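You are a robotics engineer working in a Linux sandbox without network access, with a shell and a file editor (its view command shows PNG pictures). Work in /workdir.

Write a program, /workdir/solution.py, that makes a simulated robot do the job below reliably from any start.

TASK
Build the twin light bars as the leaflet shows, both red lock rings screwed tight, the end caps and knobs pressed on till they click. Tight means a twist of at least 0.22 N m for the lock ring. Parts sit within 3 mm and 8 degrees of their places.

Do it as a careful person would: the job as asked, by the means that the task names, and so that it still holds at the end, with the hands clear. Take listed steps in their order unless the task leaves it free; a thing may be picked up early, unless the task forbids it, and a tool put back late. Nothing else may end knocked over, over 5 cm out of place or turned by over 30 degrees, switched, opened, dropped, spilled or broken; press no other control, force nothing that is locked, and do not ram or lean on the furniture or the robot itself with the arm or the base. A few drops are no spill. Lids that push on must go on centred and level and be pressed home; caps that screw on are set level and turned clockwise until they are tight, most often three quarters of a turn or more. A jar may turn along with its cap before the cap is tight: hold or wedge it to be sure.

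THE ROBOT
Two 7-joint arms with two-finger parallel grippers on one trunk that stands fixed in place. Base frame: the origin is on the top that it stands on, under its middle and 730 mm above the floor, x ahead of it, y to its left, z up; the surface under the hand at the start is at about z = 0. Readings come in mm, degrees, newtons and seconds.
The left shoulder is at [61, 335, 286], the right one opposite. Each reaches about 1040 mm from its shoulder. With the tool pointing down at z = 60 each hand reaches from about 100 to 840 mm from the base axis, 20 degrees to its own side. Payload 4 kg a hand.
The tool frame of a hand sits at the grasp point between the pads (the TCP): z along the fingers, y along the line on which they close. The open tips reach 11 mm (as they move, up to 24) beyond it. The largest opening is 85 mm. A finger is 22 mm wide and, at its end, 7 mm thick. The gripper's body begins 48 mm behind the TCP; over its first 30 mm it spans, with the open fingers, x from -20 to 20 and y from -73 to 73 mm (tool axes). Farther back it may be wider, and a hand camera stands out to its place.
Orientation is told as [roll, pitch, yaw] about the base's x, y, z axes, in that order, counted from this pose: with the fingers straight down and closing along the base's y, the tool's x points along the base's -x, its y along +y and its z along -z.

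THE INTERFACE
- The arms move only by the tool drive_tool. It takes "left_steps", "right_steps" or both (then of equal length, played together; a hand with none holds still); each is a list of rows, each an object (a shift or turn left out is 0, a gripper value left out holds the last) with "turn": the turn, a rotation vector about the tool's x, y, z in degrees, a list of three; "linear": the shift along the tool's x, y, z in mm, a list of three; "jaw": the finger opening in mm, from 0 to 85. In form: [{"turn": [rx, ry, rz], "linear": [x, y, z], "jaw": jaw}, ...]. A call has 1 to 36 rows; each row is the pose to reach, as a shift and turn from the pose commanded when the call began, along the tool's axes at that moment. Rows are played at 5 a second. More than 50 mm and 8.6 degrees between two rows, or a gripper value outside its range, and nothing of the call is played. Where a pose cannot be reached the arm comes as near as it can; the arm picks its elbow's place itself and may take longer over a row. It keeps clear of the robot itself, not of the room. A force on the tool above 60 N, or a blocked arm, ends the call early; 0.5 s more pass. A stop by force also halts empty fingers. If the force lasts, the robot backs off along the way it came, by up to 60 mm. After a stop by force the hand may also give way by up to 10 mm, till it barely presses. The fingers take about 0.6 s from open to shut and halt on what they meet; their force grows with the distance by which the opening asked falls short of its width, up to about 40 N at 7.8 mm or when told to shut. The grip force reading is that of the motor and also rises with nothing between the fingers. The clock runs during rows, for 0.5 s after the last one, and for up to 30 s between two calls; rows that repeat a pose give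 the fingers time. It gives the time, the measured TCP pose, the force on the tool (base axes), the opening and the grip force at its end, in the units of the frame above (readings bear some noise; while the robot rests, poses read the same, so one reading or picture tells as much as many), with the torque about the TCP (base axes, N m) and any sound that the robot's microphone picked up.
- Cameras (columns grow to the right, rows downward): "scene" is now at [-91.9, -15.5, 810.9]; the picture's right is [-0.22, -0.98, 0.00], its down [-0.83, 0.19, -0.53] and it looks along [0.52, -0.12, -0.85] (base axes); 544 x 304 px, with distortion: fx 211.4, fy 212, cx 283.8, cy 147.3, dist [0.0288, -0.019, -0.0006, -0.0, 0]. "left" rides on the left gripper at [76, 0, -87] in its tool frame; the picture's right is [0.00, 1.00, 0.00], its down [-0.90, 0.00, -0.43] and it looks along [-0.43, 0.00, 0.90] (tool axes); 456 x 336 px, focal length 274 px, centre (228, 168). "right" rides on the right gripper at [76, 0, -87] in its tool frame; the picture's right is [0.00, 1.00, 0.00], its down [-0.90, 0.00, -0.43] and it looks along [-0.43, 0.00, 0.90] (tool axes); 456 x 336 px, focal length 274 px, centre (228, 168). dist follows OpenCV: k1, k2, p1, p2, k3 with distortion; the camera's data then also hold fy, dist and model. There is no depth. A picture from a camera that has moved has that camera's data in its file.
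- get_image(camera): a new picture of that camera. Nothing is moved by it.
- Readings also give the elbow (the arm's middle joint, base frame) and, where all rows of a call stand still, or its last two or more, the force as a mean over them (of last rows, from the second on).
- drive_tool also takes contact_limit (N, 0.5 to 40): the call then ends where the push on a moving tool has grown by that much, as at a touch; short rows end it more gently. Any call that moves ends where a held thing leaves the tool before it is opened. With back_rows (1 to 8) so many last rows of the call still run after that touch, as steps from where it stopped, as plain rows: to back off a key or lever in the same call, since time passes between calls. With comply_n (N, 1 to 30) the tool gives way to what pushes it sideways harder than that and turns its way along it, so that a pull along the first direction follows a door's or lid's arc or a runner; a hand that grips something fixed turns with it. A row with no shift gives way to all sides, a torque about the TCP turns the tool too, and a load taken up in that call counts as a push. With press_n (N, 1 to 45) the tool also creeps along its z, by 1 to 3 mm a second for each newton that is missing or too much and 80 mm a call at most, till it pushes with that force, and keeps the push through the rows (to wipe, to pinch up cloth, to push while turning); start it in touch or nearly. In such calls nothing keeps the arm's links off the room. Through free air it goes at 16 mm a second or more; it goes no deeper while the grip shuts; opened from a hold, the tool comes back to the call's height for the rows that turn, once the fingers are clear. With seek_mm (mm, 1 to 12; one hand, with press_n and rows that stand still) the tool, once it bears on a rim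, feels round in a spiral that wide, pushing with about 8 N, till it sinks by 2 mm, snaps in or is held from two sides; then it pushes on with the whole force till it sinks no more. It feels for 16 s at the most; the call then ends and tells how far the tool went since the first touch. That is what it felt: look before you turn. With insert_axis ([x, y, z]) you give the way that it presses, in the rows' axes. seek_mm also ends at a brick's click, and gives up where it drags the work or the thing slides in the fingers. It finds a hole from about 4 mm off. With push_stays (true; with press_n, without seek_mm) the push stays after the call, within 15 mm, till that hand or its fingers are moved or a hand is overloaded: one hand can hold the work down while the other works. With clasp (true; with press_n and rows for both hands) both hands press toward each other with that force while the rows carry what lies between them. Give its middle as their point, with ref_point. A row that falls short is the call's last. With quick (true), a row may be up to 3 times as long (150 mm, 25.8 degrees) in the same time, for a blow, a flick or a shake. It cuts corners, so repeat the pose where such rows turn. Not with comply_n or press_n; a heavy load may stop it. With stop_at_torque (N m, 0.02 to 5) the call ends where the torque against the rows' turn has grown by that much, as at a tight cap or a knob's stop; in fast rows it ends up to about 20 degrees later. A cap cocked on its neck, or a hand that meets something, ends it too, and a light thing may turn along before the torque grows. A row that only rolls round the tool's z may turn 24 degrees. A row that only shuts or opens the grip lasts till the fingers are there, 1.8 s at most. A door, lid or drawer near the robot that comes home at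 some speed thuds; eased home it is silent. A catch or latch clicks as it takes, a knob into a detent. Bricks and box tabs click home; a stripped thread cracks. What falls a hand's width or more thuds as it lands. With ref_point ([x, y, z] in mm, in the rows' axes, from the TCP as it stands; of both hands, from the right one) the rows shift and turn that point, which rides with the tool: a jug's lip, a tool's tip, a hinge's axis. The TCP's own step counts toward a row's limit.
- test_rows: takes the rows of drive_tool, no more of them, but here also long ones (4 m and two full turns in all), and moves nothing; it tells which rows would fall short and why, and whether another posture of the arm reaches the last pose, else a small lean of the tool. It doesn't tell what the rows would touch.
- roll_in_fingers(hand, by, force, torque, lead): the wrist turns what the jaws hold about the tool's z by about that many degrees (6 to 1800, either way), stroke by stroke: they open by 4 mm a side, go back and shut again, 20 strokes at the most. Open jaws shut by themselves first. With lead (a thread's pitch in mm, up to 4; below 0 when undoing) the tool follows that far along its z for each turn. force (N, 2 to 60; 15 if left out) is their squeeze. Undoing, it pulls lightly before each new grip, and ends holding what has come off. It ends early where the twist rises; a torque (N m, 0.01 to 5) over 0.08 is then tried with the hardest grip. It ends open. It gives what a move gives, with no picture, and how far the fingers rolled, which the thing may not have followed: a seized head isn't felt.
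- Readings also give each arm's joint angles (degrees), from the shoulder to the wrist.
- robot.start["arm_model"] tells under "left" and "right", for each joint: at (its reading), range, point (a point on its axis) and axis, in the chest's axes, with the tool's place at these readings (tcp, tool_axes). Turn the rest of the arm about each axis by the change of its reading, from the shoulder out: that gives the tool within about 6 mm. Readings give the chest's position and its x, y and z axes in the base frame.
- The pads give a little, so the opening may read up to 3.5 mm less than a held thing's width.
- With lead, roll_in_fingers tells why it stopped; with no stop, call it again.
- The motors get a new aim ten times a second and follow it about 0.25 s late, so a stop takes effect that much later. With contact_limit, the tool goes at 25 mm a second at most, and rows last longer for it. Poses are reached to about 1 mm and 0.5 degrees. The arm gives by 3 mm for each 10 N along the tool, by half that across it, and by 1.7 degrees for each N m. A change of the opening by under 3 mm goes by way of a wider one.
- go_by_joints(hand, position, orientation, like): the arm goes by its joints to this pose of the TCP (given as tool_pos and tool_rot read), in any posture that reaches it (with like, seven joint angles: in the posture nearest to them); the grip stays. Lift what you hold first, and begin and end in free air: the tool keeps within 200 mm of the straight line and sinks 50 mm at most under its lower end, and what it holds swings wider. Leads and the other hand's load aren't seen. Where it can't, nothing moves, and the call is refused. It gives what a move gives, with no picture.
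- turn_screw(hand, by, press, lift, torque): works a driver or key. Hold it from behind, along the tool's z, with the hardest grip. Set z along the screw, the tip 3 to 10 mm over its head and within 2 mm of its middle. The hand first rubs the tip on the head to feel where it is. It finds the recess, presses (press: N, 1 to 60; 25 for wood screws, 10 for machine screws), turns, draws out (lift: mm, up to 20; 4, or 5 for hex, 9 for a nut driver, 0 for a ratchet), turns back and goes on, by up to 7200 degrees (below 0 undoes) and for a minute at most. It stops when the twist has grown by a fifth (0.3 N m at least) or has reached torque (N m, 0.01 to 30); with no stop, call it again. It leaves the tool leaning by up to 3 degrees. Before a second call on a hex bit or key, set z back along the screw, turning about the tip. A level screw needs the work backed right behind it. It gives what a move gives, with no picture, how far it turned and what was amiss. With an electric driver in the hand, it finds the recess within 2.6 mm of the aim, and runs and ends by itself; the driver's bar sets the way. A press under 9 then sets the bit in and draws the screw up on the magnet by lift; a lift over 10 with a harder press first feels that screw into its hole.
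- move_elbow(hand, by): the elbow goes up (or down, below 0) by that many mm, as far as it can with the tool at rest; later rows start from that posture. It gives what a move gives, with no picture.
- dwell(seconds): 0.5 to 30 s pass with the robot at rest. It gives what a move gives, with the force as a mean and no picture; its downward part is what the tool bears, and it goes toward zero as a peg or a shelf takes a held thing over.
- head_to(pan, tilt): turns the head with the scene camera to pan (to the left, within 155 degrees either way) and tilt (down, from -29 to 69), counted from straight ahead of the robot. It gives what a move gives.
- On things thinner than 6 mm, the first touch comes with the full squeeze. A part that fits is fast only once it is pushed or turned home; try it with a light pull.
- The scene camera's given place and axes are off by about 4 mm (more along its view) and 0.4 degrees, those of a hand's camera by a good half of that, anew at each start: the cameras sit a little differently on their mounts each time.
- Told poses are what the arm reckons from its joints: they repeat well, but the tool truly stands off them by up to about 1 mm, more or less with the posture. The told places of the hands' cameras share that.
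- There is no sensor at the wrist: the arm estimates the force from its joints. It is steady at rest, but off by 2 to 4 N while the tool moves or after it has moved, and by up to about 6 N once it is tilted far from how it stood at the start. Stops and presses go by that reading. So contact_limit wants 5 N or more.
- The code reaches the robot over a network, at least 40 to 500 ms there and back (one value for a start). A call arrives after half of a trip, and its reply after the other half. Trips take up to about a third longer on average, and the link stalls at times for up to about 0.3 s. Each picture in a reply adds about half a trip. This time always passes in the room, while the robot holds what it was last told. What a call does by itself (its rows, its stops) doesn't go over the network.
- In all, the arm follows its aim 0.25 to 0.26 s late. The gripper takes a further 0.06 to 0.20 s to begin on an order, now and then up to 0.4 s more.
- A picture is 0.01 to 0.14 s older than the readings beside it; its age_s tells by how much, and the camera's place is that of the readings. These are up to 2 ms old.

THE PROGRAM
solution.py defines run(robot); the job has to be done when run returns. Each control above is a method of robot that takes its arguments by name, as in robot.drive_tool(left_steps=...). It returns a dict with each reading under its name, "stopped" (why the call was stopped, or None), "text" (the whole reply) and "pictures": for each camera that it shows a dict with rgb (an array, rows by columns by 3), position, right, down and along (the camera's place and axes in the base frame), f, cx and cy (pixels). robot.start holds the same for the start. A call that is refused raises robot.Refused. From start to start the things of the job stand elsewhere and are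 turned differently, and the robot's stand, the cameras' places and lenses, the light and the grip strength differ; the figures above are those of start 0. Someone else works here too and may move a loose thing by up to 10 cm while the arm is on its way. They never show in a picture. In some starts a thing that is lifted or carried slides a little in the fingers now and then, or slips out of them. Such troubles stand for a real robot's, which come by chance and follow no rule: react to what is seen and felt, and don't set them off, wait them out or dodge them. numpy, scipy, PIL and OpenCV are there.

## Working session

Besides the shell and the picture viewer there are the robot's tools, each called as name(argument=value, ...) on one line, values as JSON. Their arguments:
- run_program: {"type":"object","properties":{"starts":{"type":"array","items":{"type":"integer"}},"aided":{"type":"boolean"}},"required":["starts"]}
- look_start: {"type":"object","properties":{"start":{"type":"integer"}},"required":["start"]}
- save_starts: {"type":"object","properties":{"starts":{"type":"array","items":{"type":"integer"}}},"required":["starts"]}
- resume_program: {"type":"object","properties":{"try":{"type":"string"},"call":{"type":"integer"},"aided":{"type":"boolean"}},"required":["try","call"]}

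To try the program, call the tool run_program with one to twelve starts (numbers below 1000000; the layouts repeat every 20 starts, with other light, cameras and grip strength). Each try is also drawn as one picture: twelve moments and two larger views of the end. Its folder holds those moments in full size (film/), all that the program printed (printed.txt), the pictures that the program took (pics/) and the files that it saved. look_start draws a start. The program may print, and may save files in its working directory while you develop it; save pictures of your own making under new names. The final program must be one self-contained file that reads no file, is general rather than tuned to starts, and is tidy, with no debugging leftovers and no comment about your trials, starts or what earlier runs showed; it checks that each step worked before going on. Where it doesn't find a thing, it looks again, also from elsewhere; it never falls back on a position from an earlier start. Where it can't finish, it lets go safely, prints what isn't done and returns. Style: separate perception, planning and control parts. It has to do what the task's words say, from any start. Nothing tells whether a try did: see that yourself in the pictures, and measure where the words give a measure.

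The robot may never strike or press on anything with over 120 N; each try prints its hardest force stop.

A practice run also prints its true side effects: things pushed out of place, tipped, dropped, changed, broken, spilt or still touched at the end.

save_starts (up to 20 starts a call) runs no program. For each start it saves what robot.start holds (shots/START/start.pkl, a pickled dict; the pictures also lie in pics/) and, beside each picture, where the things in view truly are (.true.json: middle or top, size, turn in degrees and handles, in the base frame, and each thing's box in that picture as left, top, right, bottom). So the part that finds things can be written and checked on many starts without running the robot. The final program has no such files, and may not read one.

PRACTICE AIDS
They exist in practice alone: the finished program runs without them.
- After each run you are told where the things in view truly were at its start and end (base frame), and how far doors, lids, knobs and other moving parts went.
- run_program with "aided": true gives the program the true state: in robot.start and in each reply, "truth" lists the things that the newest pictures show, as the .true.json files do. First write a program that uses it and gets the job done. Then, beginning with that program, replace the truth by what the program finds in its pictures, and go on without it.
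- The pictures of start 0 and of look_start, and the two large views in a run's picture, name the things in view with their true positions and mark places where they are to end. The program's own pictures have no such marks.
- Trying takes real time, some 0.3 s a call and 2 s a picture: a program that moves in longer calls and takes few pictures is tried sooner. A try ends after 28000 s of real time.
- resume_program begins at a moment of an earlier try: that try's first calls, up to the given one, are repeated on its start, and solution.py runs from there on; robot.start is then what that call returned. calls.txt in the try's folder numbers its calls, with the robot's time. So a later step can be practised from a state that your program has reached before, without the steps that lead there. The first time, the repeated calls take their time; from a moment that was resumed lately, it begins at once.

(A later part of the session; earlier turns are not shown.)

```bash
        self.planner.failures.pop()
        arm.rise(Terrain.OVER_ALL_PARTS - tip_height(release, move.load.width))
        return self.inspect(goal.kind, goal.middle)

    # ---- Fitting

    def line_up(self, move):
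        """Brings the load just over its seat, and gives the tool's pose with the load seated."""
        def seated(place):
            tools = alike(kind, place) @ inverse(self.arm.load.pose)
            return min(tools, key=lambda tool: angle_between(move.release, tool))

        kind = move.seat.kind
        goal = seated(self.bench.plinth.pose @ move.seat.pose)
        self.go(shifted(raised(goal, kind.entry + HOVER_GAP), goal[:3, 0] * (-HOVER_BACK, -HOVER_BACK, 0)))
        place = self.bench.sight(self.watch_load("hover"), move.seat)
        if place is None:
            raise Setback(f"the seat of the {kind.name} is not seen")
        self.arm.slide(raised(seated(place), kind.entry + HOVER_GAP - 4))
        for _ in range(3):
            over = raised(seated(place), kind.entry + 5)
            self.arm.slide(over, 4, contact_limit=12)
            self.watch_load("over")
            if length((raised(seated(place), kind.entry + 5) - over)[:3, 3]) < 1.5:
                break
        note("over", (self.arm.aim - seated(place))[:2, 3])  #DEV
        return seated(place)

    def push_home(self, kind, goal):
        """Lowers the load onto its seat, and gives the gap that is left under it."""
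        landing = raised(goal, THREAD_LENGTH if kind is RING else 0)
        for force in (8, 14) if kind.clicks else (8,):
            self.arm.push(raised(landing, -12), 2.8 if kind is TUBE else 1.5, force)
            gap = self.arm.pose[2, 3] - landing[2, 3]
            note("push", round(gap, 1), self.arm.sounds)  #DEV
            if self.arm.heard("snap") or gap > kind.entry - 4:
                break
        return gap

    def insert(self, move):
        """Puts the load on its seat; where it catches on the way in, tries again a little to the side."""
        arm, kind = self.arm, move.seat.kind
        for x, y, yaw in ((0, 0, 0), (0, 0, 0), (0.9, 0, 4), (-0.9, 0, -4), (0, 0.9, -4), (0, -0.9, 4)):
            goal = self.line_up(move) @ arm.load.pose @ upright(x, y, 0, yaw) @ inverse(arm.load.pose)
            arm.drive([raised(goal, kind.entry + 3)] if angle_between(goal, arm.aim) < 8 else [])
            arm.sounds.clear()
            if self.push_home(kind, goal) < max(kind.entry / 2, 3.5) * (kind is not RING) + 3.5 * (kind is RING):
                break
        else:
            raise Setback(f"the {kind.name} does not go onto its seat")
        arm.let_go(TIGHT_SLACK)
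        self.bench.fitted.append(move.seat)
        arm.rise(LOOK_HEIGHT)

    def gap_on(self, seat):
        """Looks how far the part on a seat stands over its place; it is a setback if it isn't on there."""
        gap = self.bench.gap_on(self.arm.look("seat"), seat)
        if gap > 3.5 + (THREAD_LENGTH if seat.kind is RING else seat.kind.entry * seat.kind.clicks):
            self.bench.fitted.remove(seat)
            self.bench.forget(seat.placed(self.bench.plinth.pose))
            raise Setback(f"the {seat.kind.name} is not on its seat")
        return gap

    def come_over(self, seat, jaw):
        """Brings a hand straight over a fitted part, and gives the tool's pose for the usual grip on it."""
        side, tool = self.planner.over_seat(seat, self.arm.side)
        self.use(side)
        self.planner.failures.append((side, tool))
        self.go(raised(tool, LOOK_HEIGHT), jaw)
        before = self.bench.plinth.pose
        if self.bench.sight(self.arm.look("come"), seat) is None:
            raise Setback("the plinth is not where it was")
        return self.bench.plinth.pose @ inverse(before) @ tool

    def press(self, seat):
        """Presses a knob or a cap home with the shut fingertips."""
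        tool = self.come_over(seat, 0)
        on_top = raised(tool, seat.kind.height + tip_reach(0) - seat.kind.grip_height)
        self.arm.slide(raised(on_top, seat.kind.entry + 3), 6)
        self.arm.sounds.clear()
        for force in (10, 20):
            if not self.arm.heard("snap"):
                self.arm.push(raised(on_top, -12), 1.5, force)
                note("press", round(self.arm.pose[2, 3] - on_top[2, 3], 1), self.arm.sounds)  #DEV
        self.arm.rise(LOOK_HEIGHT - seat.kind.height)
        self.arm.set_jaw(seat.kind.width + TIGHT_SLACK)

    def tighten(self, seat):
        """Screws the lock ring down till it takes well over the twist asked for."""
        tool = self.come_over(seat, RING.width + TIGHT_SLACK)
        self.arm.slide(raised(tool, THREAD_LENGTH - 1), 5, contact_limit=12)
        for _ in range(4):
            stopped = self.arm.read(self.robot.roll_in_fingers(hand=self.arm.side, by=1500, force=25,
                                                               torque=1.6 * TIGHT_TWIST, lead=THREAD_LEAD))
            self.arm.aim = self.arm.pose
            note("roll", self.arm.reply["fingers rolled"], self.arm.pose[:3, 3] - tool[:3, 3])  #DEV
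            if stopped or self.arm.pose[2, 3] < tool[2, 3] - 3:
                break
        self.arm.rise(LOOK_HEIGHT)
        if "torque asked for" not in str(stopped):
            raise Setback("the lock ring has not come tight")

    def advance(self, seat):
        """Makes the next move toward filling a seat, and tells whether its part is fitted and fast."""
        self.bench.adopt(seat)
        fast = False
        if seat not in self.bench.fitted:
            move = self.approach(seat)
            self.pick(move)
            if move.seat is None:
                if not self.put_down(move):
                    raise Setback(f"the {move.part.kind.name} has not stayed where it was put")
                return False
            self.insert(move)
            fast = self.arm.heard("snap") and not self.arm.heard("pop")
        elif seat.kind is not RING and not seat.kind.clicks:
            self.come_over(seat, seat.kind.width + TIGHT_SLACK)
        if seat.kind is RING:
            self.tighten(seat)
        elif seat.kind.clicks and not fast:
            self.press(seat)
        return self.gap_on(seat) < 3.5

    # ---- The whole job

    def free_hand(self):
        """Sets down what the working hand holds, or lifts the empty hand clear."""
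        arm = self.arm
        if arm.holds_load():
            move = self.planner.put_down(arm.side, arm.load)
            if move.side is None:
                raise Setback(f"there is no room for the {arm.load.kind.name}")
            self.put_down(move)
        else:
            if arm.load:
                self.bench.forget(arm.load.placed(arm.pose))
                arm.let_go(TIGHT_SLACK)
            arm.rise(np.clip(300 - arm.aim[2, 3], 0, 2 * LOOK_HEIGHT))

    def persist(self, step, *arguments):
        """Repeats a step till it tells that it is done; after a setback, looks over the table first."""
        troubled = False
        self.planner.failures.clear()
        for _ in range(self.TRIES):
            try:
                if troubled:
                    self.free_hand()
                    if self.first_rounds:
                        self.take_stock()
                troubled = False
                if step(*arguments):
                    return True
            except (Setback, self.robot.Refused) as setback:
                print(f"Setback: {setback}.")
                note("SETBACK", setback)  #DEV
                troubled = True
        return False

    def build(self):
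        if self.persist(self.get_bearings):
            for seat in SEATS:
                note("STEP", seat.kind.name, self.arm.reply["clock"])  #DEV
                if not self.persist(self.advance, seat):
                    break
                self.finished.append(seat)
        for _ in range(3):
            with suppress(Setback, self.robot.Refused):
                self.free_hand()
                self.park(self.arm)
                break
        undone = [seat.kind.name for seat in SEATS if seat not in self.finished]
        print(f"Not done: {', '.join(undone)}." if undone else "The twin light bars are built.")


def run(robot):
    try:  #DEV
        Builder(robot).build()
    finally: dump()  #DEV
E
sed -i 's/^from copy import copy/from contextlib import suppress\nfrom copy import copy/; s/from functools import cached_property, lru_cache/from functools import lru_cache/' src/a_head.py
./mk.sh; cat > t8.py <<'E'
exec(open('env.py').read())
def note(*a):
    if a[0] in('found','spare'): print(('!' if a[0]=='spare' else '')+a[1].split()[-1][:2],a[3],end=' ')
    if a[0]=='plinth found': print('PL',a[1],end=' ')
for s in runs(*sys.argv[1:]):
    try: L=load(s)[:44]
    except Exception: continue
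    b=Bench(); t0=time.time()
    V=[mkview(View,l) for l in L if l['tag'] in('survey','stereo')]; b.find_plinth([V[k::3] for k in range(3)]); t1=time.time()
    if len(L)<44: print(); continue
    m={side:b.calibrate([mkview(View,l) for l in L if l['tag']=='calib' and l['side']==side]) for side in SIDES}
    V=[mkview(View,l,m[l['side']]) for l in L if l['tag'] in('survey','stereo')]
    b.take_stock(V[::3]); print(s[-12:],len(b.loose),round(t1-t0),round(time.time()-t1),rss())
E
python3 t8.py '017_start1*' & python3 t8.py '017_start[278]' '016*' > /tmp/o2; wait; cat /tmp/o2
```

```text
1852 ../solution.py
PL 0.65 PL 0.33 Traceback (most recent call last):
  File "/workdir/dev/t8.py", line 13, in <module>
    b.take_stock(V[::3]); print(s[-12:],len(b.loose),round(t1-t0),round(time.time()-t1),rss())
    ~~~~~~~~~~~~^^^^^^^^
  File "<string>", line 102, in take_stock
  File "<string>", line 72, in search
AttributeError: 'str' object has no attribute 'patches'
Traceback (most recent call last):
  File "/workdir/dev/t8.py", line 13, in <module>
    b.take_stock(V[::3]); print(s[-12:],len(b.loose),round(t1-t0),round(time.time()-t1),rss())
    ~~~~~~~~~~~~^^^^^^^^
  File "<string>", line 102, in take_stock
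  File "<string>", line 72, in search
AttributeError: 'str' object has no attribute 'patches'
```

```bash
cd /workdir/dev; ls; wc -l src/*.py; cat env.py; cat mk.sh; cat src/a_head.py src/b_kit.py
```

```text
crop.py
dims.py
ed.py
env.py
kit0.py
lib0.py
mech.py
mk.sh
mont.py
moved.py
pv.py
show.py
show2.py
src
src_v1
stats.py
surv.py
t1.py
t10.py
t11.py
t12.py
t2.py
t3.py
t4.py
t5.py
t6.py
t7.py
t8.py
t9.py
tools.py
  195 src/a_head.py
  162 src/b_kit.py
  212 src/c_fit.py
  154 src/d_find.py
  221 src/e_depth.py
  101 src/f_reach.py
  289 src/g_plan.py
  132 src/h_arm.py
  373 src/i_build.py
   13 src/z_dev.py
 1852 total
from tools import *
import time,resource
for f in sorted(glob.glob('/workdir/dev/src/[a-g]*.py')): exec(open(f).read())
def note(*a): pass
def rss(): return resource.getrusage(resource.RUSAGE_SELF).ru_maxrss//1024
KINDS={k.name:k for k in (PLINTH,BATTERY,WHITE_KNOB,BLUE_KNOB,ADAPTER,RING,STICK,TUBE,CAP)}
def runs(*pats): return sorted(sum([glob.glob('/workdir/runs/'+a) for a in pats],[]))
#!/bin/bash
cd /workdir/dev; cat src/*.py > ../solution.py; python3 -c "import sys; sys.path.insert(0,'/workdir'); import solution" && wc -l ../solution.py
"""Builds the twin light bars: finds the kit, then fits its parts in the leaflet's order.

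The file has four parts: the shapes of the kit and the hand, perception, planning
and control. Lengths are in mm, angles in degrees, and poses are 4x4 matrices.
"""
from contextlib import suppress
from copy import copy
from dataclasses import dataclass, replace
from functools import lru_cache
from itertools import combinations, product

import cv2
import numpy as np
from scipy import ndimage
from scipy.spatial.transform import Rotation

# =============================================================================
# Shapes
# =============================================================================


def pose_of(position=(0, 0, 0), turn=(0, 0, 0)):
    """The pose at a position, turned by a rotation vector."""
    pose = np.eye(4)
    pose[:3, :3] = cv2.Rodrigues(np.radians(np.asarray(turn, float)))[0]
    pose[:3, 3] = position
    return pose


def upright(x=0.0, y=0.0, z=0.0, yaw=0.0):
    return pose_of((x, y, z), (0, 0, yaw))


def shifted(pose, shift):
    return pose_of(shift) @ pose


def raised(pose, height):
    return shifted(pose, (0, 0, height))


def inverse(pose):
    return np.linalg.inv(pose)


def carry(pose, points):
    """Points given in a pose's frame, or in those of a stack of poses, in the frame outside."""
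    return np.asarray(points, float) @ np.swapaxes(pose[..., :3, :3], -1, -2) + (
        pose[:3, 3] if pose.ndim == 2 else pose[:, None, :3, 3])


def turn_of(pose):
    return Rotation.from_matrix(pose[:3, :3]).as_rotvec(degrees=True)


def yaw_of(pose):
    return np.degrees(np.arctan2(pose[1, 0], pose[0, 0]))


def lean_of(pose):
    """The angle between a pose's z axis and the vertical."""
    return np.degrees(np.arccos(np.clip(pose[2, 2], -1, 1)))


def wrapped(angle, period=360.0):
    return (angle + period / 2) % period - period / 2


def length(vectors):
    return np.linalg.norm(vectors, axis=-1)


def angle_between(a, b):
    return np.degrees(np.arccos(np.clip(((a[:3, :3] * b[:3, :3]).sum() - 1) / 2, -1, 1)))


def turned_about(point, turn):
    """The motion that turns by a rotation vector about a point."""
    return pose_of(point, turn) @ pose_of(np.negative(point))


def apart(a, b):
    """The level distance between two poses."""
    return length(a[:2, 3] - b[:2, 3])


def circle(radius, z, at=(0, 0)):
    count = 36 if radius > 8 else 12
    angles = np.arange(count) * 2 * np.pi / count
    radius = radius / np.sqrt(np.cos(np.pi / count))
    return np.c_[at[0] + radius * np.cos(angles), at[1] + radius * np.sin(angles), np.full(count, z)]


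def rectangle(size_x, size_y, z, at=(0, 0)):
    corners = np.array([[1, -1], [1, 1], [-1, 1], [-1, -1]]) * [size_x / 2, size_y / 2]
    return np.c_[corners + at, np.full(4, z)]


def square(size, z, at=(0, 0)):
    return rectangle(size, size, z, at)


class Solid:
    """A convex body, lofted through level outlines from the lowest to the highest."""

    def __init__(self, *outlines):
        self.outlines = np.array(outlines, float)
        self.corners = self.outlines.reshape(-1, 3)
        lower, upper = self.outlines[:-1], self.outlines[1:]
        sides = np.cross(np.roll(lower, -1, axis=1) - lower, upper - lower)
        self.sides = sides / length(sides)[..., None]
        self.normals = np.vstack([self.sides.reshape(-1, 3), [[0, 0, -1], [0, 0, 1]]])
        anchors = np.vstack([lower.reshape(-1, 3), lower[0, :1], upper[-1, :1]])
        self.offsets = (self.normals * anchors).sum(1)

    def edges(self):
        """Yields each edge's two ends and the normals of the two faces that meet there."""
        count = self.outlines.shape[1]
        flat = np.tile([0.0, 0, 1], (1, count, 1))
        faces = np.concatenate([-flat, self.sides, flat])
        for level, i in product(range(len(self.outlines)), range(count)):
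            ring = self.outlines[level]
            yield ring[i], ring[(i + 1) % count], faces[level, i], faces[level + 1, i]
            if level:
                yield self.outlines[level - 1, i], ring[i], faces[level, i - 1], faces[level, i]

    def contains(self, points):
        return (points @ self.normals.T < self.offsets).all(-1)

    def hides(self, points, eye):
        """Which of the points this body hides from the eye."""
        outside = points @ self.normals.T - self.offsets + 0.1
        rate = (eye - points) @ self.normals.T
        crossing = -outside / np.where(np.abs(rate) < 1e-9, 1e-9, rate)
        enter = np.where(rate < 0, crossing, 0).max(1)
        leave = np.where(rate >= 0, crossing, 1).min(1)
        return enter < leave


class Shape:
    """Solids and flat marks, with points sampled along all their edges.

    A mark shows from the side from which it runs anticlockwise. An edge shows
    within the outline where its faces meet at the crease angle or more.
    """

    def __init__(self, solids, marks=(), crease=72):
        self.solids, self.marks = list(solids), list(marks)
        self.corners = np.vstack([solid.corners for solid in self.solids])
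        edges = [edge for solid in self.solids for edge in solid.edges()]
        for mark in self.marks:
            face = np.cross(mark[1] - mark[0], mark[2] - mark[1])
            edges += [(a, b, face, (0, 0, 0)) for a, b in zip(mark, np.roll(mark, -1, 0))]
        samples = []
        for start, end, face_a, face_b in edges:
            size = length(end - start)
            count = 1 if size < 3.2 else int(min(size, 2.2 * np.sqrt(size)))
            for share in (np.arange(count) + 0.8) / (count + 0.6):
                samples.append((start + share * (end - start), (end - start) / size, face_a, face_b))
        self.points, self.tangents, self.face_a, self.face_b = np.array(samples).transpose(1, 0, 2)
        self.sharp = (self.face_a * self.face_b).sum(1) < np.cos(np.radians(crease))

    def visible_edges(self, eye):
        """The points and directions of the outline and the creases that the eye sees."""
        sight = eye - self.points
        front_a, front_b = (self.face_a * sight).sum(1) > 0, (self.face_b * sight).sum(1) > 0
        index = np.flatnonzero((front_a != front_b) | (front_a & self.sharp))
        for solid in self.solids:
            index = index[~solid.hides(self.points[index], eye)]
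        return self.points[index], self.tangents[index]

    def placed(self, pose):
        solids = [Solid(*carry(pose, solid.outlines)) for solid in self.solids]
        return Shape(solids, [carry(pose, mark) for mark in self.marks])

    def __add__(self, other):
        return Shape(self.solids + other.solids, self.marks + other.marks)


def turned_body(*profile, at=(0, 0)):
    return Solid(*(circle(radius, z, at) for radius, z in profile))


def square_body(*profile, at=(0, 0)):
    return Solid(*(square(size, z, at) for size, z in profile))


def box(xs, ys, zs):
    return np.array(list(product(xs, ys, zs)), float)


def wire_points(hulls):
    """Points along the lines between the corners of each hull."""
    pairs = [pair for hull in hulls for pair in combinations(hull, 2)]
    return np.vstack([np.linspace(a, b, int(length(a - b) / 5) + 2) for a, b in pairs])


@dataclass(eq=False)
class Kind:
    """A sort of part. Its frame lies in the middle of its base, with z up as it is fitted."""
    name: str
    shape: Shape
    patches: list  # (colour, points) that tell it from other things, the most telling first
    clarity: float  # the score that it reaches at least where it is plainly seen
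    symmetry: int = 0  # the turn about z after which it is the same; 0 where it is round
    width: float = 0  # between the pads, in the usual grip
    grip_height: float = 0  # of the TCP over the base, in the usual grip
    holds: tuple = ()  # (height, yaw, width) of all places where it can be pinched across its axis
    entry: float = 0  # how far it goes down from the top of its peg or well
    clicks: bool = False

    @property
    def height(self):
        return self.shape.corners[:, 2].max()

    @property
    def middle(self):
        return np.array([0, 0, self.height / 2])

    @property
    def anchor(self):
        """The middle of its most telling patch."""
        return self.patches[0][1].mean(0)

    @property
    def extent(self):
        """How far it reaches from its anchor."""
        return length(self.shape.corners - self.anchor).max()


def dots(radius, *heights, at=(0, 0)):
    return np.vstack([circle(1, z) * (radius, radius, 1) + (*at, 0) for z in heights])


STUDS = ((-95, 0), (95, 0))
BLUE_SHAFT, WHITE_SHAFT, WELL = (-28, -25), (28, -25), (0, 17)
DECK = 28
PEG = Shape([square_body((7.8, 14), (7.8, 23.6), (5.2, 26))], crease=15)

PLINTH = Kind(
    "plinth",
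    Shape([Solid(rectangle(259, 89.2, 1.4), rectangle(259, 89.2, 26.7), rectangle(256.4, 86.6, DECK))]
          + [turned_body((13.65, DECK), (13.65, 39.8), at=at) for at in STUDS]
          + [square_body((5.9, 39.8), (5.9, 45.3), (3.6, 47), at=at) for at in STUDS]
          + [turned_body((3, DECK), (3, 37.5), (2, 39), at=at) for at in (BLUE_SHAFT, WHITE_SHAFT)],
          [circle(12.7, DECK, BLUE_SHAFT), circle(12.7, DECK, WHITE_SHAFT), rectangle(56.6, 36.6, DECK, WELL)]),
    [("blue", dots(8, DECK, at=BLUE_SHAFT))]
    + [("dark", dots(3, DECK, at=corner[:2])) for corner in rectangle(236, 68, DECK)]
    + [("pale", dots(8, DECK, at=WHITE_SHAFT))],
    clarity=0.2, symmetry=360)
BATTERY = Kind(
    "battery pack",
    Shape([Solid(rectangle(51, 31, 0), rectangle(56, 36, 2.8), rectangle(56, 36, 28.7), rectangle(53.4, 33.4, 30))],
          [rectangle(2.5, 20, 30, (x, 0)) for x in (-10, 10)]),
    [("yellow", box((-24, -15, 15, 24), (-14, 0, 14), (4, 26)))],
    clarity=0.55, symmetry=360, width=36, grip_height=41, entry=16,
    holds=tuple((z, yaw, 56 if yaw % 180 else 36) for z in (8, 15, 22) for yaw in (0, 90, 180, 270)))
WHITE_KNOB = Kind(
    "white knob",
    Shape([turned_body((9.9, 0), (9.9, 14.8), (8.8, 16))], [circle(3.1, 0)[::-1]]),
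    [("white", dots(5, 12))],
    clarity=0.48, width=19.6, grip_height=27, entry=10, clicks=True, holds=((1.5, 0, 19.6), (14.5, 0, 19.6)))
BLUE_KNOB = replace(WHITE_KNOB, name="blue knob", patches=[("blue", dots(7, 3, 13))], clarity=0.58)
ADAPTER = Kind(
    "foot adapter",
    Shape([turned_body((12.9, 0), (12.9, 3.1)), turned_body((10.5, 3.1), (10.5, 12.6), (9.4, 14)), *PEG.solids]),
    [("brass", dots(2.5, 18, 23)), ("pale", dots(9, 12))],
    clarity=0.4, symmetry=90, width=20.8, grip_height=28.5, entry=7, holds=((3, 0, 25.8),))
RING = Kind(
    "lock ring",
    Shape([turned_body((18.8, 0), (18.8, 16))], [circle(10.8, 16), circle(13.8, 0)[::-1]]),
    [("red", dots(16, 3, 13))],
    clarity=0.48, width=37.6, grip_height=25, entry=35, holds=((1, 0, 37.6), (8, 0, 37.6), (15, 0, 37.6)))
STICK = Kind(
    "light stick",
    Shape([turned_body((14, 0), (14, 16)), square_body((15.2, 16), (15.2, 91.6), (11.2, 95.8)),
           square_body((7.8, 95.8), (7.8, 105.6), (5.2, 108))]),
    [("brass", dots(2.5, 103)), ("black", dots(11, 11)), ("pale", dots(5, 35, 75))],
    clarity=0.36, symmetry=90, width=15.2, grip_height=95, entry=12, holds=((8, 0, 28), (55, 0, 15.2), (80, 0, 15.2)))
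TUBE = Kind(
    "diffuser tube",
    Shape([turned_body((14, 0), (14, 78.5))], [circle(11, 78.5), circle(11, 0)[::-1]]),
    [("sky", dots(12, *np.linspace(3, 75.5, 6))[::2])],
    clarity=0.45, width=27.6, grip_height=75, entry=92, holds=((15, 0, 27.6), (39, 0, 27.6), (63, 0, 27.6)))
CAP = Kind(
    "end cap",
    Shape([turned_body((14, 0), (14, 16), (11, 19))], [circle(5.7, 0)[::-1]]),
    [("black", dots(10, 4, 14))],
    clarity=0.55, width=27.6, grip_height=27, entry=12, clicks=True, holds=((1, 0, 27.6), (8, 0, 27.6), (15, 0, 27.6)))
KINDS = (STICK, TUBE, BATTERY, RING, ADAPTER, CAP, BLUE_KNOB, WHITE_KNOB)


@dataclass(eq=False)
class Part:
    kind: Kind
    pose: np.ndarray

    def placed(self, pose):
        return Part(self.kind, pose @ self.pose)

    def hulls(self):
        return [carry(self.pose, solid.corners) for solid in self.kind.shape.solids]

    @property
    def middle(self):
        return carry(self.pose, self.kind.middle)

    @property
    def points(self):
        return carry(self.pose, self.kind.shape.points)

    @property
    def stands(self):
        """Whether it is upright on the table."""
        return lean_of(self.pose) < 9 and abs(self.pose[2, 3]) < 3.5


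@dataclass(eq=False)
class Load(Part):
    """A part in the fingers, with its pose in the tool's frame and its width between the pads."""
    width: float


# Every part in its place on the plinth, in the leaflet's order.
TOWER = ((ADAPTER, 40), (RING, 31.2), (STICK, 54), (TUBE, 70), (STICK, 150), (TUBE, 166), (CAP, 246))
SEATS = ([Part(BATTERY, upright(*WELL, 12.3)), Part(WHITE_KNOB, upright(*WHITE_SHAFT, 29)),
          Part(BLUE_KNOB, upright(*BLUE_SHAFT, 29))] + [Part(kind, upright(*at, z)) for kind, z in TOWER for at in STUDS])
THREAD_LENGTH, THREAD_LEAD, TIGHT_TWIST = 5.6, 2.0, 0.22

DOWN = np.diag([-1.0, 1, -1, 1])
CAMERA_MOUNT = pose_of((75.7, 0, -86.7), (0, -25.49, 0)) @ upright(yaw=90)
WIDE_OPEN = 85


def tip_reach(opening):
    """How far the fingertips stand beyond the TCP at this opening."""
    return np.interp(opening, (0, 20, 40, 60, 75, 85), (24.2, 23.8, 22.2, 18.8, 14.8, 11))


@lru_cache
def finger_hulls(opening):
    """The corners, in the tool's frame, of the fingertips and of the links behind them."""
    inner, tip = min(opening, WIDE_OPEN) / 2, tip_reach(opening)
    profiles = ((11, ((inner, tip), (inner + 8.5, tip), (inner + 13, tip - 42), (inner, tip - 42))),
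                (15, ((inner + 3, tip - 37), (inner + 32, tip - 44), (68, tip - 100), (40, tip - 104))),
                (20, ((inner, tip - 47), (inner + 12, tip - 50), (32, -75), (0, -75))))
    return np.array([[(x, side * y, z) for x in (-half, half) for y, z in profile]
                     for half, profile in profiles for side in (1, -1)])


@lru_cache
def hand_points(opening):
    """Points over the fingers, the cameras and the wrist, in the tool's frame."""
    housings = [box((63, 97), (-14, 14), (-114, -84)), box((36, 70), (-5, 5), (-125, -103)),
                box((-55, -30), (-19, 19), (-120, -84)), box((36, 70), (-46, 46), (-175, -146))]
    wrist = [circle(38 if z > -215 else 48, z) for z in range(-100, -340, -10)] + [circle(28, -100)]
    return np.unique(np.round(np.vstack([wire_points([*finger_hulls(opening), *housings]), *wrist])), axis=0)
```

```bash
cd /workdir/dev; cat src/c_fit.py src/d_find.py
```

```text
# =============================================================================
# Perception
# =============================================================================

# Each colour's bounds, as logarithms, in brightness, brightness over the surroundings, red over green, green over blue.
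COLOURS = {
    "red": ((-3, -3, 0.55, 0.1), (1, 3, 1.4, 0.6)),
    "yellow": ((-3, -3, 0.1, 0.5), (1, 3, 0.32, 1.3)),
    "brass": ((-1.3, -3, 0.03, 0.18), (1, 3, 0.3, 0.9)),
    "blue": ((-3, -3, -0.8, -0.9), (1, 3, -0.25, -0.33)),
    "sky": ((-3, -3, -0.25, -0.3), (1, 3, -0.06, -0.06)),
    "dark": ((-4, -3, -0.1, -0.12), (-0.42, 0.3, 0.1, 0.1)),
    "black": ((-4, -3, -0.1, -0.12), (-0.42, -0.1, 0.1, 0.1)),
    "white": ((-0.5, 0.06, -0.06, -0.06), (2, 3, 0.06, 0.08)),
    "pale": ((-0.55, -3, -0.08, -0.1), (2, 3, 0.1, 0.22)),
}
COLOUR_BLUR = (0.2, 0.08, 0.05, 0.08)
FAINT_EDGE, PLAIN_EDGE = 0.02, 0.12


def sample(image, pixels):
    """Bilinear values of an image at an array of (column, row) places."""
    grid = pixels.reshape(len(pixels), -1, 2).astype(np.float32)
    values = cv2.remap(image, grid, None, cv2.INTER_LINEAR, borderMode=cv2.BORDER_CONSTANT)
    return values.reshape(pixels.shape[:-1] + image.shape[2:])


class View:
    """A hand camera's picture, with the poses of the camera and the tool."""

    def __init__(self, picture, mount, opening):
        self.rgb = np.ascontiguousarray(picture["rgb"], np.uint8)
        self.focal = picture["f"]
        self.centre = np.array([picture["cx"], picture["cy"]]) - 0.5
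        told = np.eye(4)
        told[:3] = np.transpose([picture[key] for key in ("right", "down", "along", "position")])
        self.tool = told @ inverse(CAMERA_MOUNT)
        self.pose = self.tool @ mount
        self.clear = np.zeros(self.rgb.shape[:2], np.float32)
        self.clear[3:-3, 3:-3] = 1
        self.clear[self.silhouette(carry(self.tool, finger_hulls(opening)), 2)] = 0
        self.cache = {}

    def tone(self, gamma):
        return (self.rgb / np.float32(np.percentile(self.rgb[::3, ::3], 70))) ** gamma

    def detail(self):
        """The picture without its broad shades."""
        tone = self.tone(0.5)
        return cv2.GaussianBlur(tone, (0, 0), 0.9) - cv2.GaussianBlur(tone, (0, 0), 3)

    def slopes(self):
        """How the colour changes along the rows and along the columns."""
        if "slopes" not in self.cache:
            tone = cv2.transform(cv2.GaussianBlur(self.tone(0.7), (0, 0), 0.7), 2 * np.eye(3) - 1 / 3)
            self.cache["slopes"] = [cv2.Scharr(tone, -1, dx, 1 - dx) / 32 for dx in (1, 0)]
        return self.cache["slopes"]

    def tints(self):
        """The picture in the terms of COLOURS, with the table taken as grey."""
        grey = cv2.transform(self.rgb, np.full((1, 3), 1 / 3))
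        low, high = np.percentile(grey[::3, ::3], (55, 90))
        table = np.float32(np.median(self.rgb[(grey >= low) & (grey <= high)], axis=0))
        red, green, blue = cv2.split(np.log(cv2.GaussianBlur(self.rgb / table, (0, 0), 0.7) + 0.05))
        around = cv2.medianBlur(grey, 2 * int(28 * self.focal / max(self.pose[2, 3], 80)) + 1)
        bright = (red + green + blue) / 3
        return bright, bright - np.log(around / table.mean() + 0.05), red - green, green - blue

    def paint(self, colour):
        """How well each pixel shows a colour, from 0 to 255."""
        if colour not in self.cache:
            tints = self.tints()
            for name, bounds in COLOURS.items():
                within = [np.minimum(tint - low, high - tint) / blur
                          for tint, low, high, blur in zip(tints, *bounds, COLOUR_BLUR)]
                self.cache[name] = np.uint8(255 * np.clip(np.min(within, axis=0) + 0.5, 0, 1))
        return self.cache[colour]

    def likeness(self, colour, pixels):
        """How well these pixels show a colour (0 to 1), and whether they show anything."""
        shown = sample(self.clear, pixels)
        return np.array([sample(self.paint(colour), pixels) * shown / 255, shown])

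    def pixels(self, in_camera):
        return self.centre + self.focal * in_camera[..., :2] / np.maximum(in_camera[..., 2:], 5)

    def project(self, points):
        return self.pixels(carry(inverse(self.pose), points))

    def on_level(self, pixels, z):
        """Where the rays through these pixels meet the level z."""
        flat = (np.asarray(pixels, float) - self.centre) / self.focal
        rays = flat @ self.pose[:3, :2].T + self.pose[:3, 2]
        return self.pose[:3, 3] + rays * (z - self.pose[2, 3]) / np.minimum(rays[..., 2:], -1e-3)

    def borrow(self, other, image, z):
        """An image of another view as this view would see it if everything lay at the level z."""
        size = self.clear.shape[::-1]
        frame = np.float32(list(product((0, size[0]), (0, size[1]))))
        warp = cv2.getPerspectiveTransform(np.float32(other.project(self.on_level(frame, z))), frame)
        return cv2.warpPerspective(image, warp, size)

    def silhouette(self, hulls, margin):
        mask = np.zeros(self.rgb.shape[:2], np.uint8)
        for corners in hulls:
            outline = cv2.convexHull(np.round(self.project(corners) * 8).astype(np.int32))
            cv2.fillConvexPoly(mask, outline, 1, shift=3)
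        return cv2.dilate(mask, np.ones((2 * margin + 1,) * 2, np.uint8)) > 0

    def without(self, hulls, margin=2):
        """This view, with what these bodies hide left out."""
        view = copy(self)
        view.clear = self.clear * ~self.silhouette(hulls, margin)
        return view

    def changed_since(self, earlier):
        """This view, with colours only where it differs from an earlier one from the same place."""
        now, then = self.detail(), self.borrow(earlier, earlier.detail(), DECK)
        unlike, busy = (cv2.blur(np.abs(image).sum(2), (5, 5)) for image in (now - then, then))
        changed = cv2.dilate(np.uint8(unlike > 0.05 + 0.6 * busy), np.ones((11, 11), np.uint8))
        view = copy(self)
        view.cache = {colour: self.paint(colour) * changed for colour in COLOURS}
        return view

    def contrast(self, pixels, normals):
        """How fast the colour changes along the normals."""
        return length(sum(sample(slope, pixels) * normals[..., i, None] for i, slope in enumerate(self.slopes())))

    def outline(self, shape, in_camera):
        """A shape's visible edge points, with their pixels and their normals in the picture."""
        points, tangents = shape.visible_edges(inverse(in_camera)[:3, 3])
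        pixels = self.pixels(carry(in_camera, points))
        along = self.pixels(carry(in_camera, points + 0.1 * tangents)) - pixels
        return points, pixels, along[:, ::-1] * [1, -1] / (length(along)[:, None] + 1e-9)

    def match(self, shape, in_camera, reach):
        """Pairs a shape's edge points with the picture's edges within so many pixels."""
        points, pixels, normals = self.outline(shape, in_camera)
        shown = sample(self.clear, pixels) > 0.99
        steps = np.arange(-reach - 0.5, reach + 0.6, 0.5)
        profile = self.contrast(pixels[:, None] + steps[:, None] * normals[:, None], normals[:, None])
        profile = ndimage.gaussian_filter1d(profile, 0.8, axis=1, mode="nearest")
        before, middle, after = profile[:, :-2], profile[:, 1:-1], profile[:, 2:]
        peaks = middle * ((middle >= before) & (middle > after))
        appeal = np.sqrt(peaks) * np.exp(-0.5 * (steps[1:-1] / reach) ** 2)
        best = np.arange(len(points)), appeal.argmax(1)
        bend = np.maximum(2 * middle[best] - before[best] - after[best], 1e-6)
        offsets = steps[1:-1][best[1]] + 0.25 * np.clip((after[best] - before[best]) / bend, -1, 1)
        weights = np.clip((peaks[best] - FAINT_EDGE) / (PLAIN_EDGE - FAINT_EDGE), 0, 1)
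        return points[shown], (pixels + offsets[:, None] * normals)[shown], normals[shown], weights[shown]


@dataclass
class Fit:
    """How a shape lies on the edges of some pictures."""
    values: np.ndarray = None
    support: float = 0.0  # the share of its edge points that the pictures bear out
    count: int = 0  # of its edge points in the pictures
    pose: np.ndarray = None
    colour: float = 1.0  # how well the pictures show its colours there

    @property
    def score(self):
        return self.support * np.sqrt(self.colour)

    @property
    def evidence(self):
        """Grows with each edge that is borne out, so that a hole that is seen counts."""
        return (self.support - 0.35) * self.count * np.sqrt(self.colour)


def fit_edges(views, shape, in_camera, spread, reaches=(4, 3, 2, 2, 1.5, 1.5)):
    """Finds the values for which in_camera(values, view) lays a shape on the pictures' edges.

    The values start at zero and are expected within their spread.
    """
    spread = np.asarray(spread, float)
    values = np.zeros(len(spread))
    for reach in reaches:
        pairs = [view.match(shape, in_camera(values, view), reach) for view in views]
        strength = np.concatenate([[]] + [pair[3] for pair in pairs])
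        if len(strength) < 12:
            return Fit(values)

        def misses(trial):
            return np.concatenate([((view.pixels(carry(in_camera(trial, view), points)) - found) * normals).sum(1)
                                   for view, (points, found, normals, _) in zip(views, pairs)])

        miss = misses(values)
        slope = np.transpose([(misses(values + step) - miss) / 0.01 for step in 0.01 * np.eye(len(values))])
        for _ in range(4):
            weight = strength / (1 + (miss / (0.35 * reach)) ** 2)
            stiffness = slope.T * weight @ slope + np.diag(spread ** -2)
            step = -np.linalg.solve(stiffness, slope.T * weight @ miss + values / spread ** 2)
            values, miss = values + step, miss + slope @ step
    return Fit(values, np.mean(np.sqrt(strength) * np.exp(-0.5 * (miss / 0.7) ** 2)), len(strength))


def fit_pose(views, shape, pose, spread, pivot=None, **options):
    """Refines a pose along and about those axes of a pivot frame (its own if none is given) that have a spread."""
    pivot = pose if pivot is None else pivot
    spread, in_pivot = np.asarray(spread, float), inverse(pivot) @ pose
    axes = np.eye(6)[spread > 0]

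    def moved(values):
        change = values @ axes
        return pivot @ pose_of(change[:3], change[3:]) @ in_pivot

    fit = fit_edges(views, shape, lambda values, view: inverse(view.pose) @ moved(values), spread[spread > 0], **options)
    return replace(fit, pose=moved(fit.values))


CELL = 2.5
CORNER = np.array([-60.0, -620])
GRID = CORNER + CELL * np.indices((336, 496)).transpose(1, 2, 0)
NUDGES = np.array(list(product(range(-12, 13, 2), range(-12, 13, 2), [0])))
LEVELS = (8, 16, 26, 36, 48, 62, 80, 103, 132)


def likely_spots(views, patch, levels, grid=GRID):
    """The places where the pictures agree on a lone patch of a colour, from the best down."""
    colour, points = patch
    size = np.clip(length(points[:, :2] - points[:, :2].mean(0)).mean(), 3, 15) / CELL
    scores = []
    for z in levels:
        level = np.dstack([grid, np.full(grid.shape[:2], z)])
        votes, shown = sum(view.likeness(colour, view.project(level)) for view in views)
        share = votes / (shown + 0.5)
        scores.append(cv2.GaussianBlur(share, (0, 0), size) - cv2.GaussianBlur(share, (0, 0), 3 * size))
    score = np.max(scores, axis=0)
    peaks = (score == ndimage.maximum_filter(score, 7)) & (score > 0.02)
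    spots = np.c_[grid[peaks], np.take(levels, np.argmax(scores, axis=0)[peaks])]
    return list(spots[np.argsort(-score[peaks])])


def colour_match(views, kind, poses):
    """For each pose, how well the pictures show the kind's colours there."""
    shares = []
    for colour, points in kind.patches:
        places = carry(np.array(poses), points)
        votes, shown = sum(view.likeness(colour, view.project(places)) for view in views).mean(2)
        shares.append((votes + 0.001) / (shown + 0.05))
    return np.prod(shares, axis=0) ** (1 / len(shares))


def showing(views, part, share=0.5):
    """The views that show at least this share of a part."""
    return [view for view in views if sample(view.clear, view.project(part.points)).mean() >= share]


def fit_part(views, part, spread, reaches):
    """Refines a part's pose along the base's axes and about its middle, and weighs its colours there."""
    fit = fit_pose(views, part.kind.shape, part.pose, spread, pose_of(part.middle), reaches=reaches)
    return replace(fit, colour=colour_match(views, part.kind, [fit.pose])[0]) if views else fit


def guesses(views, part, yaws):
    """Poses near a part's, shifted on the level and turned by one of the yaws, that show its colours."""
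    kind = part.kind
    poses = np.array([turned_about(carry(part.pose, kind.anchor), (0, 0, yaw)) @ part.pose for yaw in yaws])
    best = poses[colour_match(views, kind, poses).argmax()]
    matches = colour_match(views, kind, [shifted(best, nudge) for nudge in NUDGES])
    if matches.max() < 0.25:
        return []
    poses = shifted(poses, NUDGES[matches > 0.95 * matches.max()].mean(0))
    matches = colour_match(views, kind, poses)
    starts = np.roll(np.arange(len(poses)), -matches.argmax())[::1 if kind.extent > 150 else 8]
    return list(poses[starts[matches[starts] >= 0.7 * matches.max()]])


def settle(views, part, play=360):
    """Fits a part as it rests, near where it is thought to be and with its yaw within the play."""
    period = min(part.kind.symmetry if part.stands else 360, play)
    poses = [part.pose] + guesses(views, part, np.arange(-period / 2, period / 2 + 0.1, 3))
    views = showing(views, Part(part.kind, poses[-1]))
    spread = (3, 3, 0, 0, 0, 10 if period else 0)
    return max((fit_part(views, Part(part.kind, pose), spread, (5, 3, 2, 2)) for pose in poses), key=lambda fit: fit.score)


def search(views, kind, count):
    """Fits of a kind standing on the table, from the best down."""
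    spots = likely_spots(views, kind.patches[0], kind.anchor[2:])[:count + 6]
    return sorted((settle(views, Part(kind, pose_of(spot - kind.anchor))) for spot in spots), key=lambda fit: -fit.score)


@lru_cache
def tumbled(kind):
    """All ways in which a part may lie, with its anchor at the origin."""
    rolls = (0, 90) if kind.symmetry == 360 else (0,)
    return np.array([upright(yaw=yaw) @ pose_of(turn=(0, tilt, 0)) @ upright(yaw=roll) @ pose_of(-kind.anchor)
                     for yaw, tilt, roll in product(np.arange(0, 360, 7.5), np.arange(0, 181, 7.5), rolls)])


def tumbled_guesses(views, kind, spot):
    """Unlike poses in any orientation that show a kind's colours around a spot, from the likeliest down."""
    poses = shifted(tumbled(kind), spot)
    for stride in (10, 10, 6, 4, 4):
        nudges = stride * np.vstack([np.eye(3), -np.eye(3), np.zeros(3)])
        matches = np.array([colour_match(views, kind, shifted(poses, nudge)) for nudge in nudges])
        pulls = (matches / matches.max(0)) ** 20
        poses[:, :3, 3] += (pulls / pulls.sum(0)).T @ nudges
        poses[:, 2, 3] = np.maximum(poses[:, 2, 3], -(poses[:, 2, :3] @ kind.shape.corners.T).min(1))
    lies_flat = np.abs(np.sin(2 * np.arccos(poses[:, 2, 2].clip(-1, 1)))) < 0.1
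    rank = colour_match(views, kind, poses) * (1 + 0.1 * lies_flat)
    landmarks = carry(poses, kind.shape.corners if kind.symmetry == 360 else box([0], [0], (-kind.extent, kind.extent)))
    chosen, least = [], max(0.7 * rank.max(), 0.2)
    while len(chosen) < 30 and rank.max() > least:
        chosen.append(rank.argmax())
        rank[length(landmarks - landmarks[chosen[-1]]).max(1) < 9] = 0
    return poses[chosen]


def fit_tumbled(views, kind, poses):
    """Fits a part freely from each of the poses, then tries the best of them the other ways up."""
    def best_of(starts):
        fits = [fit_part(views, Part(kind, pose), (4, 4, 4, 10, 10, 10), (6, 4, 3, 2, 2, 1.5)) for pose in starts]
        return max(fits, key=lambda fit: fit.evidence)

    pose = best_of(poses).pose
    return best_of([pose @ turned_about(kind.middle, (turn, 0, 0)) for turn in (0, 90, 180, 270)])


def raised_points(views):
    """Points on whatever stands up from the table, by stereo between pictures from nearby places."""
    first, details = views[0], [view.detail() for view in views]
    levels = first.pose[2, 3] * (1 - 1 / np.arange(0.96, 3.6, 0.02))
    costs = np.zeros((len(levels), *first.clear.shape), np.float32)
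    for cost, level in zip(costs, levels):
        for view, detail in zip(views[1:], details[1:]):
            unlike = cv2.absdiff(first.borrow(view, detail, level), details[0])
            hidden = 1 - first.clear * first.borrow(view, view.clear, level)
            cost += cv2.blur(cv2.transform(unlike, np.ones((1, 3))) + 10 * hidden, (5, 5))
    best = np.array([row.argmin(0) for row in costs.swapaxes(0, 1)])
    least, shared = costs.min(0), costs[0] < 3
    for number, cost in enumerate(costs):
        cost[abs(best - number) <= 4] = np.inf
    sure = (least + 0.01 < 0.6 * costs.min(0)) & shared & (levels[best] > 8)
    index = np.where(sure, best, -1).astype(np.int16)
    cv2.filterSpeckles(index, -1, 25, 1)
    return first.on_level(np.argwhere(index >= 0)[:, ::-1], levels[index[index >= 0]][:, None])


def shows_label(view, battery):
    """Whether a dark line of print runs along the battery's side that faces -y."""
    side = carry(battery, np.stack(np.meshgrid(np.arange(-20, 21), [-18], np.arange(10, 27, 0.5)), -1)[0])
    profile = np.log(sample(view.rgb, view.project(side))[..., 1].mean(0) + 1)
    above, below = np.maximum.accumulate(profile[::-1])[::-1], np.maximum.accumulate(profile)
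    note("label", round((np.minimum(above, below) - profile).max(), 2))  #DEV
    return (np.minimum(above, below) - profile).max() > 0.05


def fit_load(view, load):
    """Fits a part between the pads: where it was gripped, unless it plainly has slid."""
    pads = view.tool @ pose_of((0, 0, 15))

    def fit(slide, spread):
        return fit_pose([view], load.kind.shape, view.tool @ slide @ load.pose, spread, pads)

    steady = fit(np.eye(4), (1, 0, 0.3, 0, 0.2, 0))
    slides = product((0, -6, 6), (0, -6, 6), (0, -8, 8)) if steady.support < load.kind.clarity + 0.15 else [(0, 0, 0)]
    slid = max((fit(pose_of((x, 0, z)) @ turned_about((0, 0, 15), (0, turn, 0)), (3, 0, 3, 0, 5, 0))
                for x, z, turn in slides), key=lambda fit: fit.support)
    note("held", *[((inverse(view.tool) @ f.pose - load.pose)[[0, 2], 3], round(turn_of(inverse(view.tool) @ f.pose @ inverse(load.pose))[1], 1), round(f.support, 2)) for f in (steady, slid)], "SLID" * bool(slid.support > steady.support + 0.15))  #DEV
    return slid if slid.support > steady.support + 0.15 else steady
```

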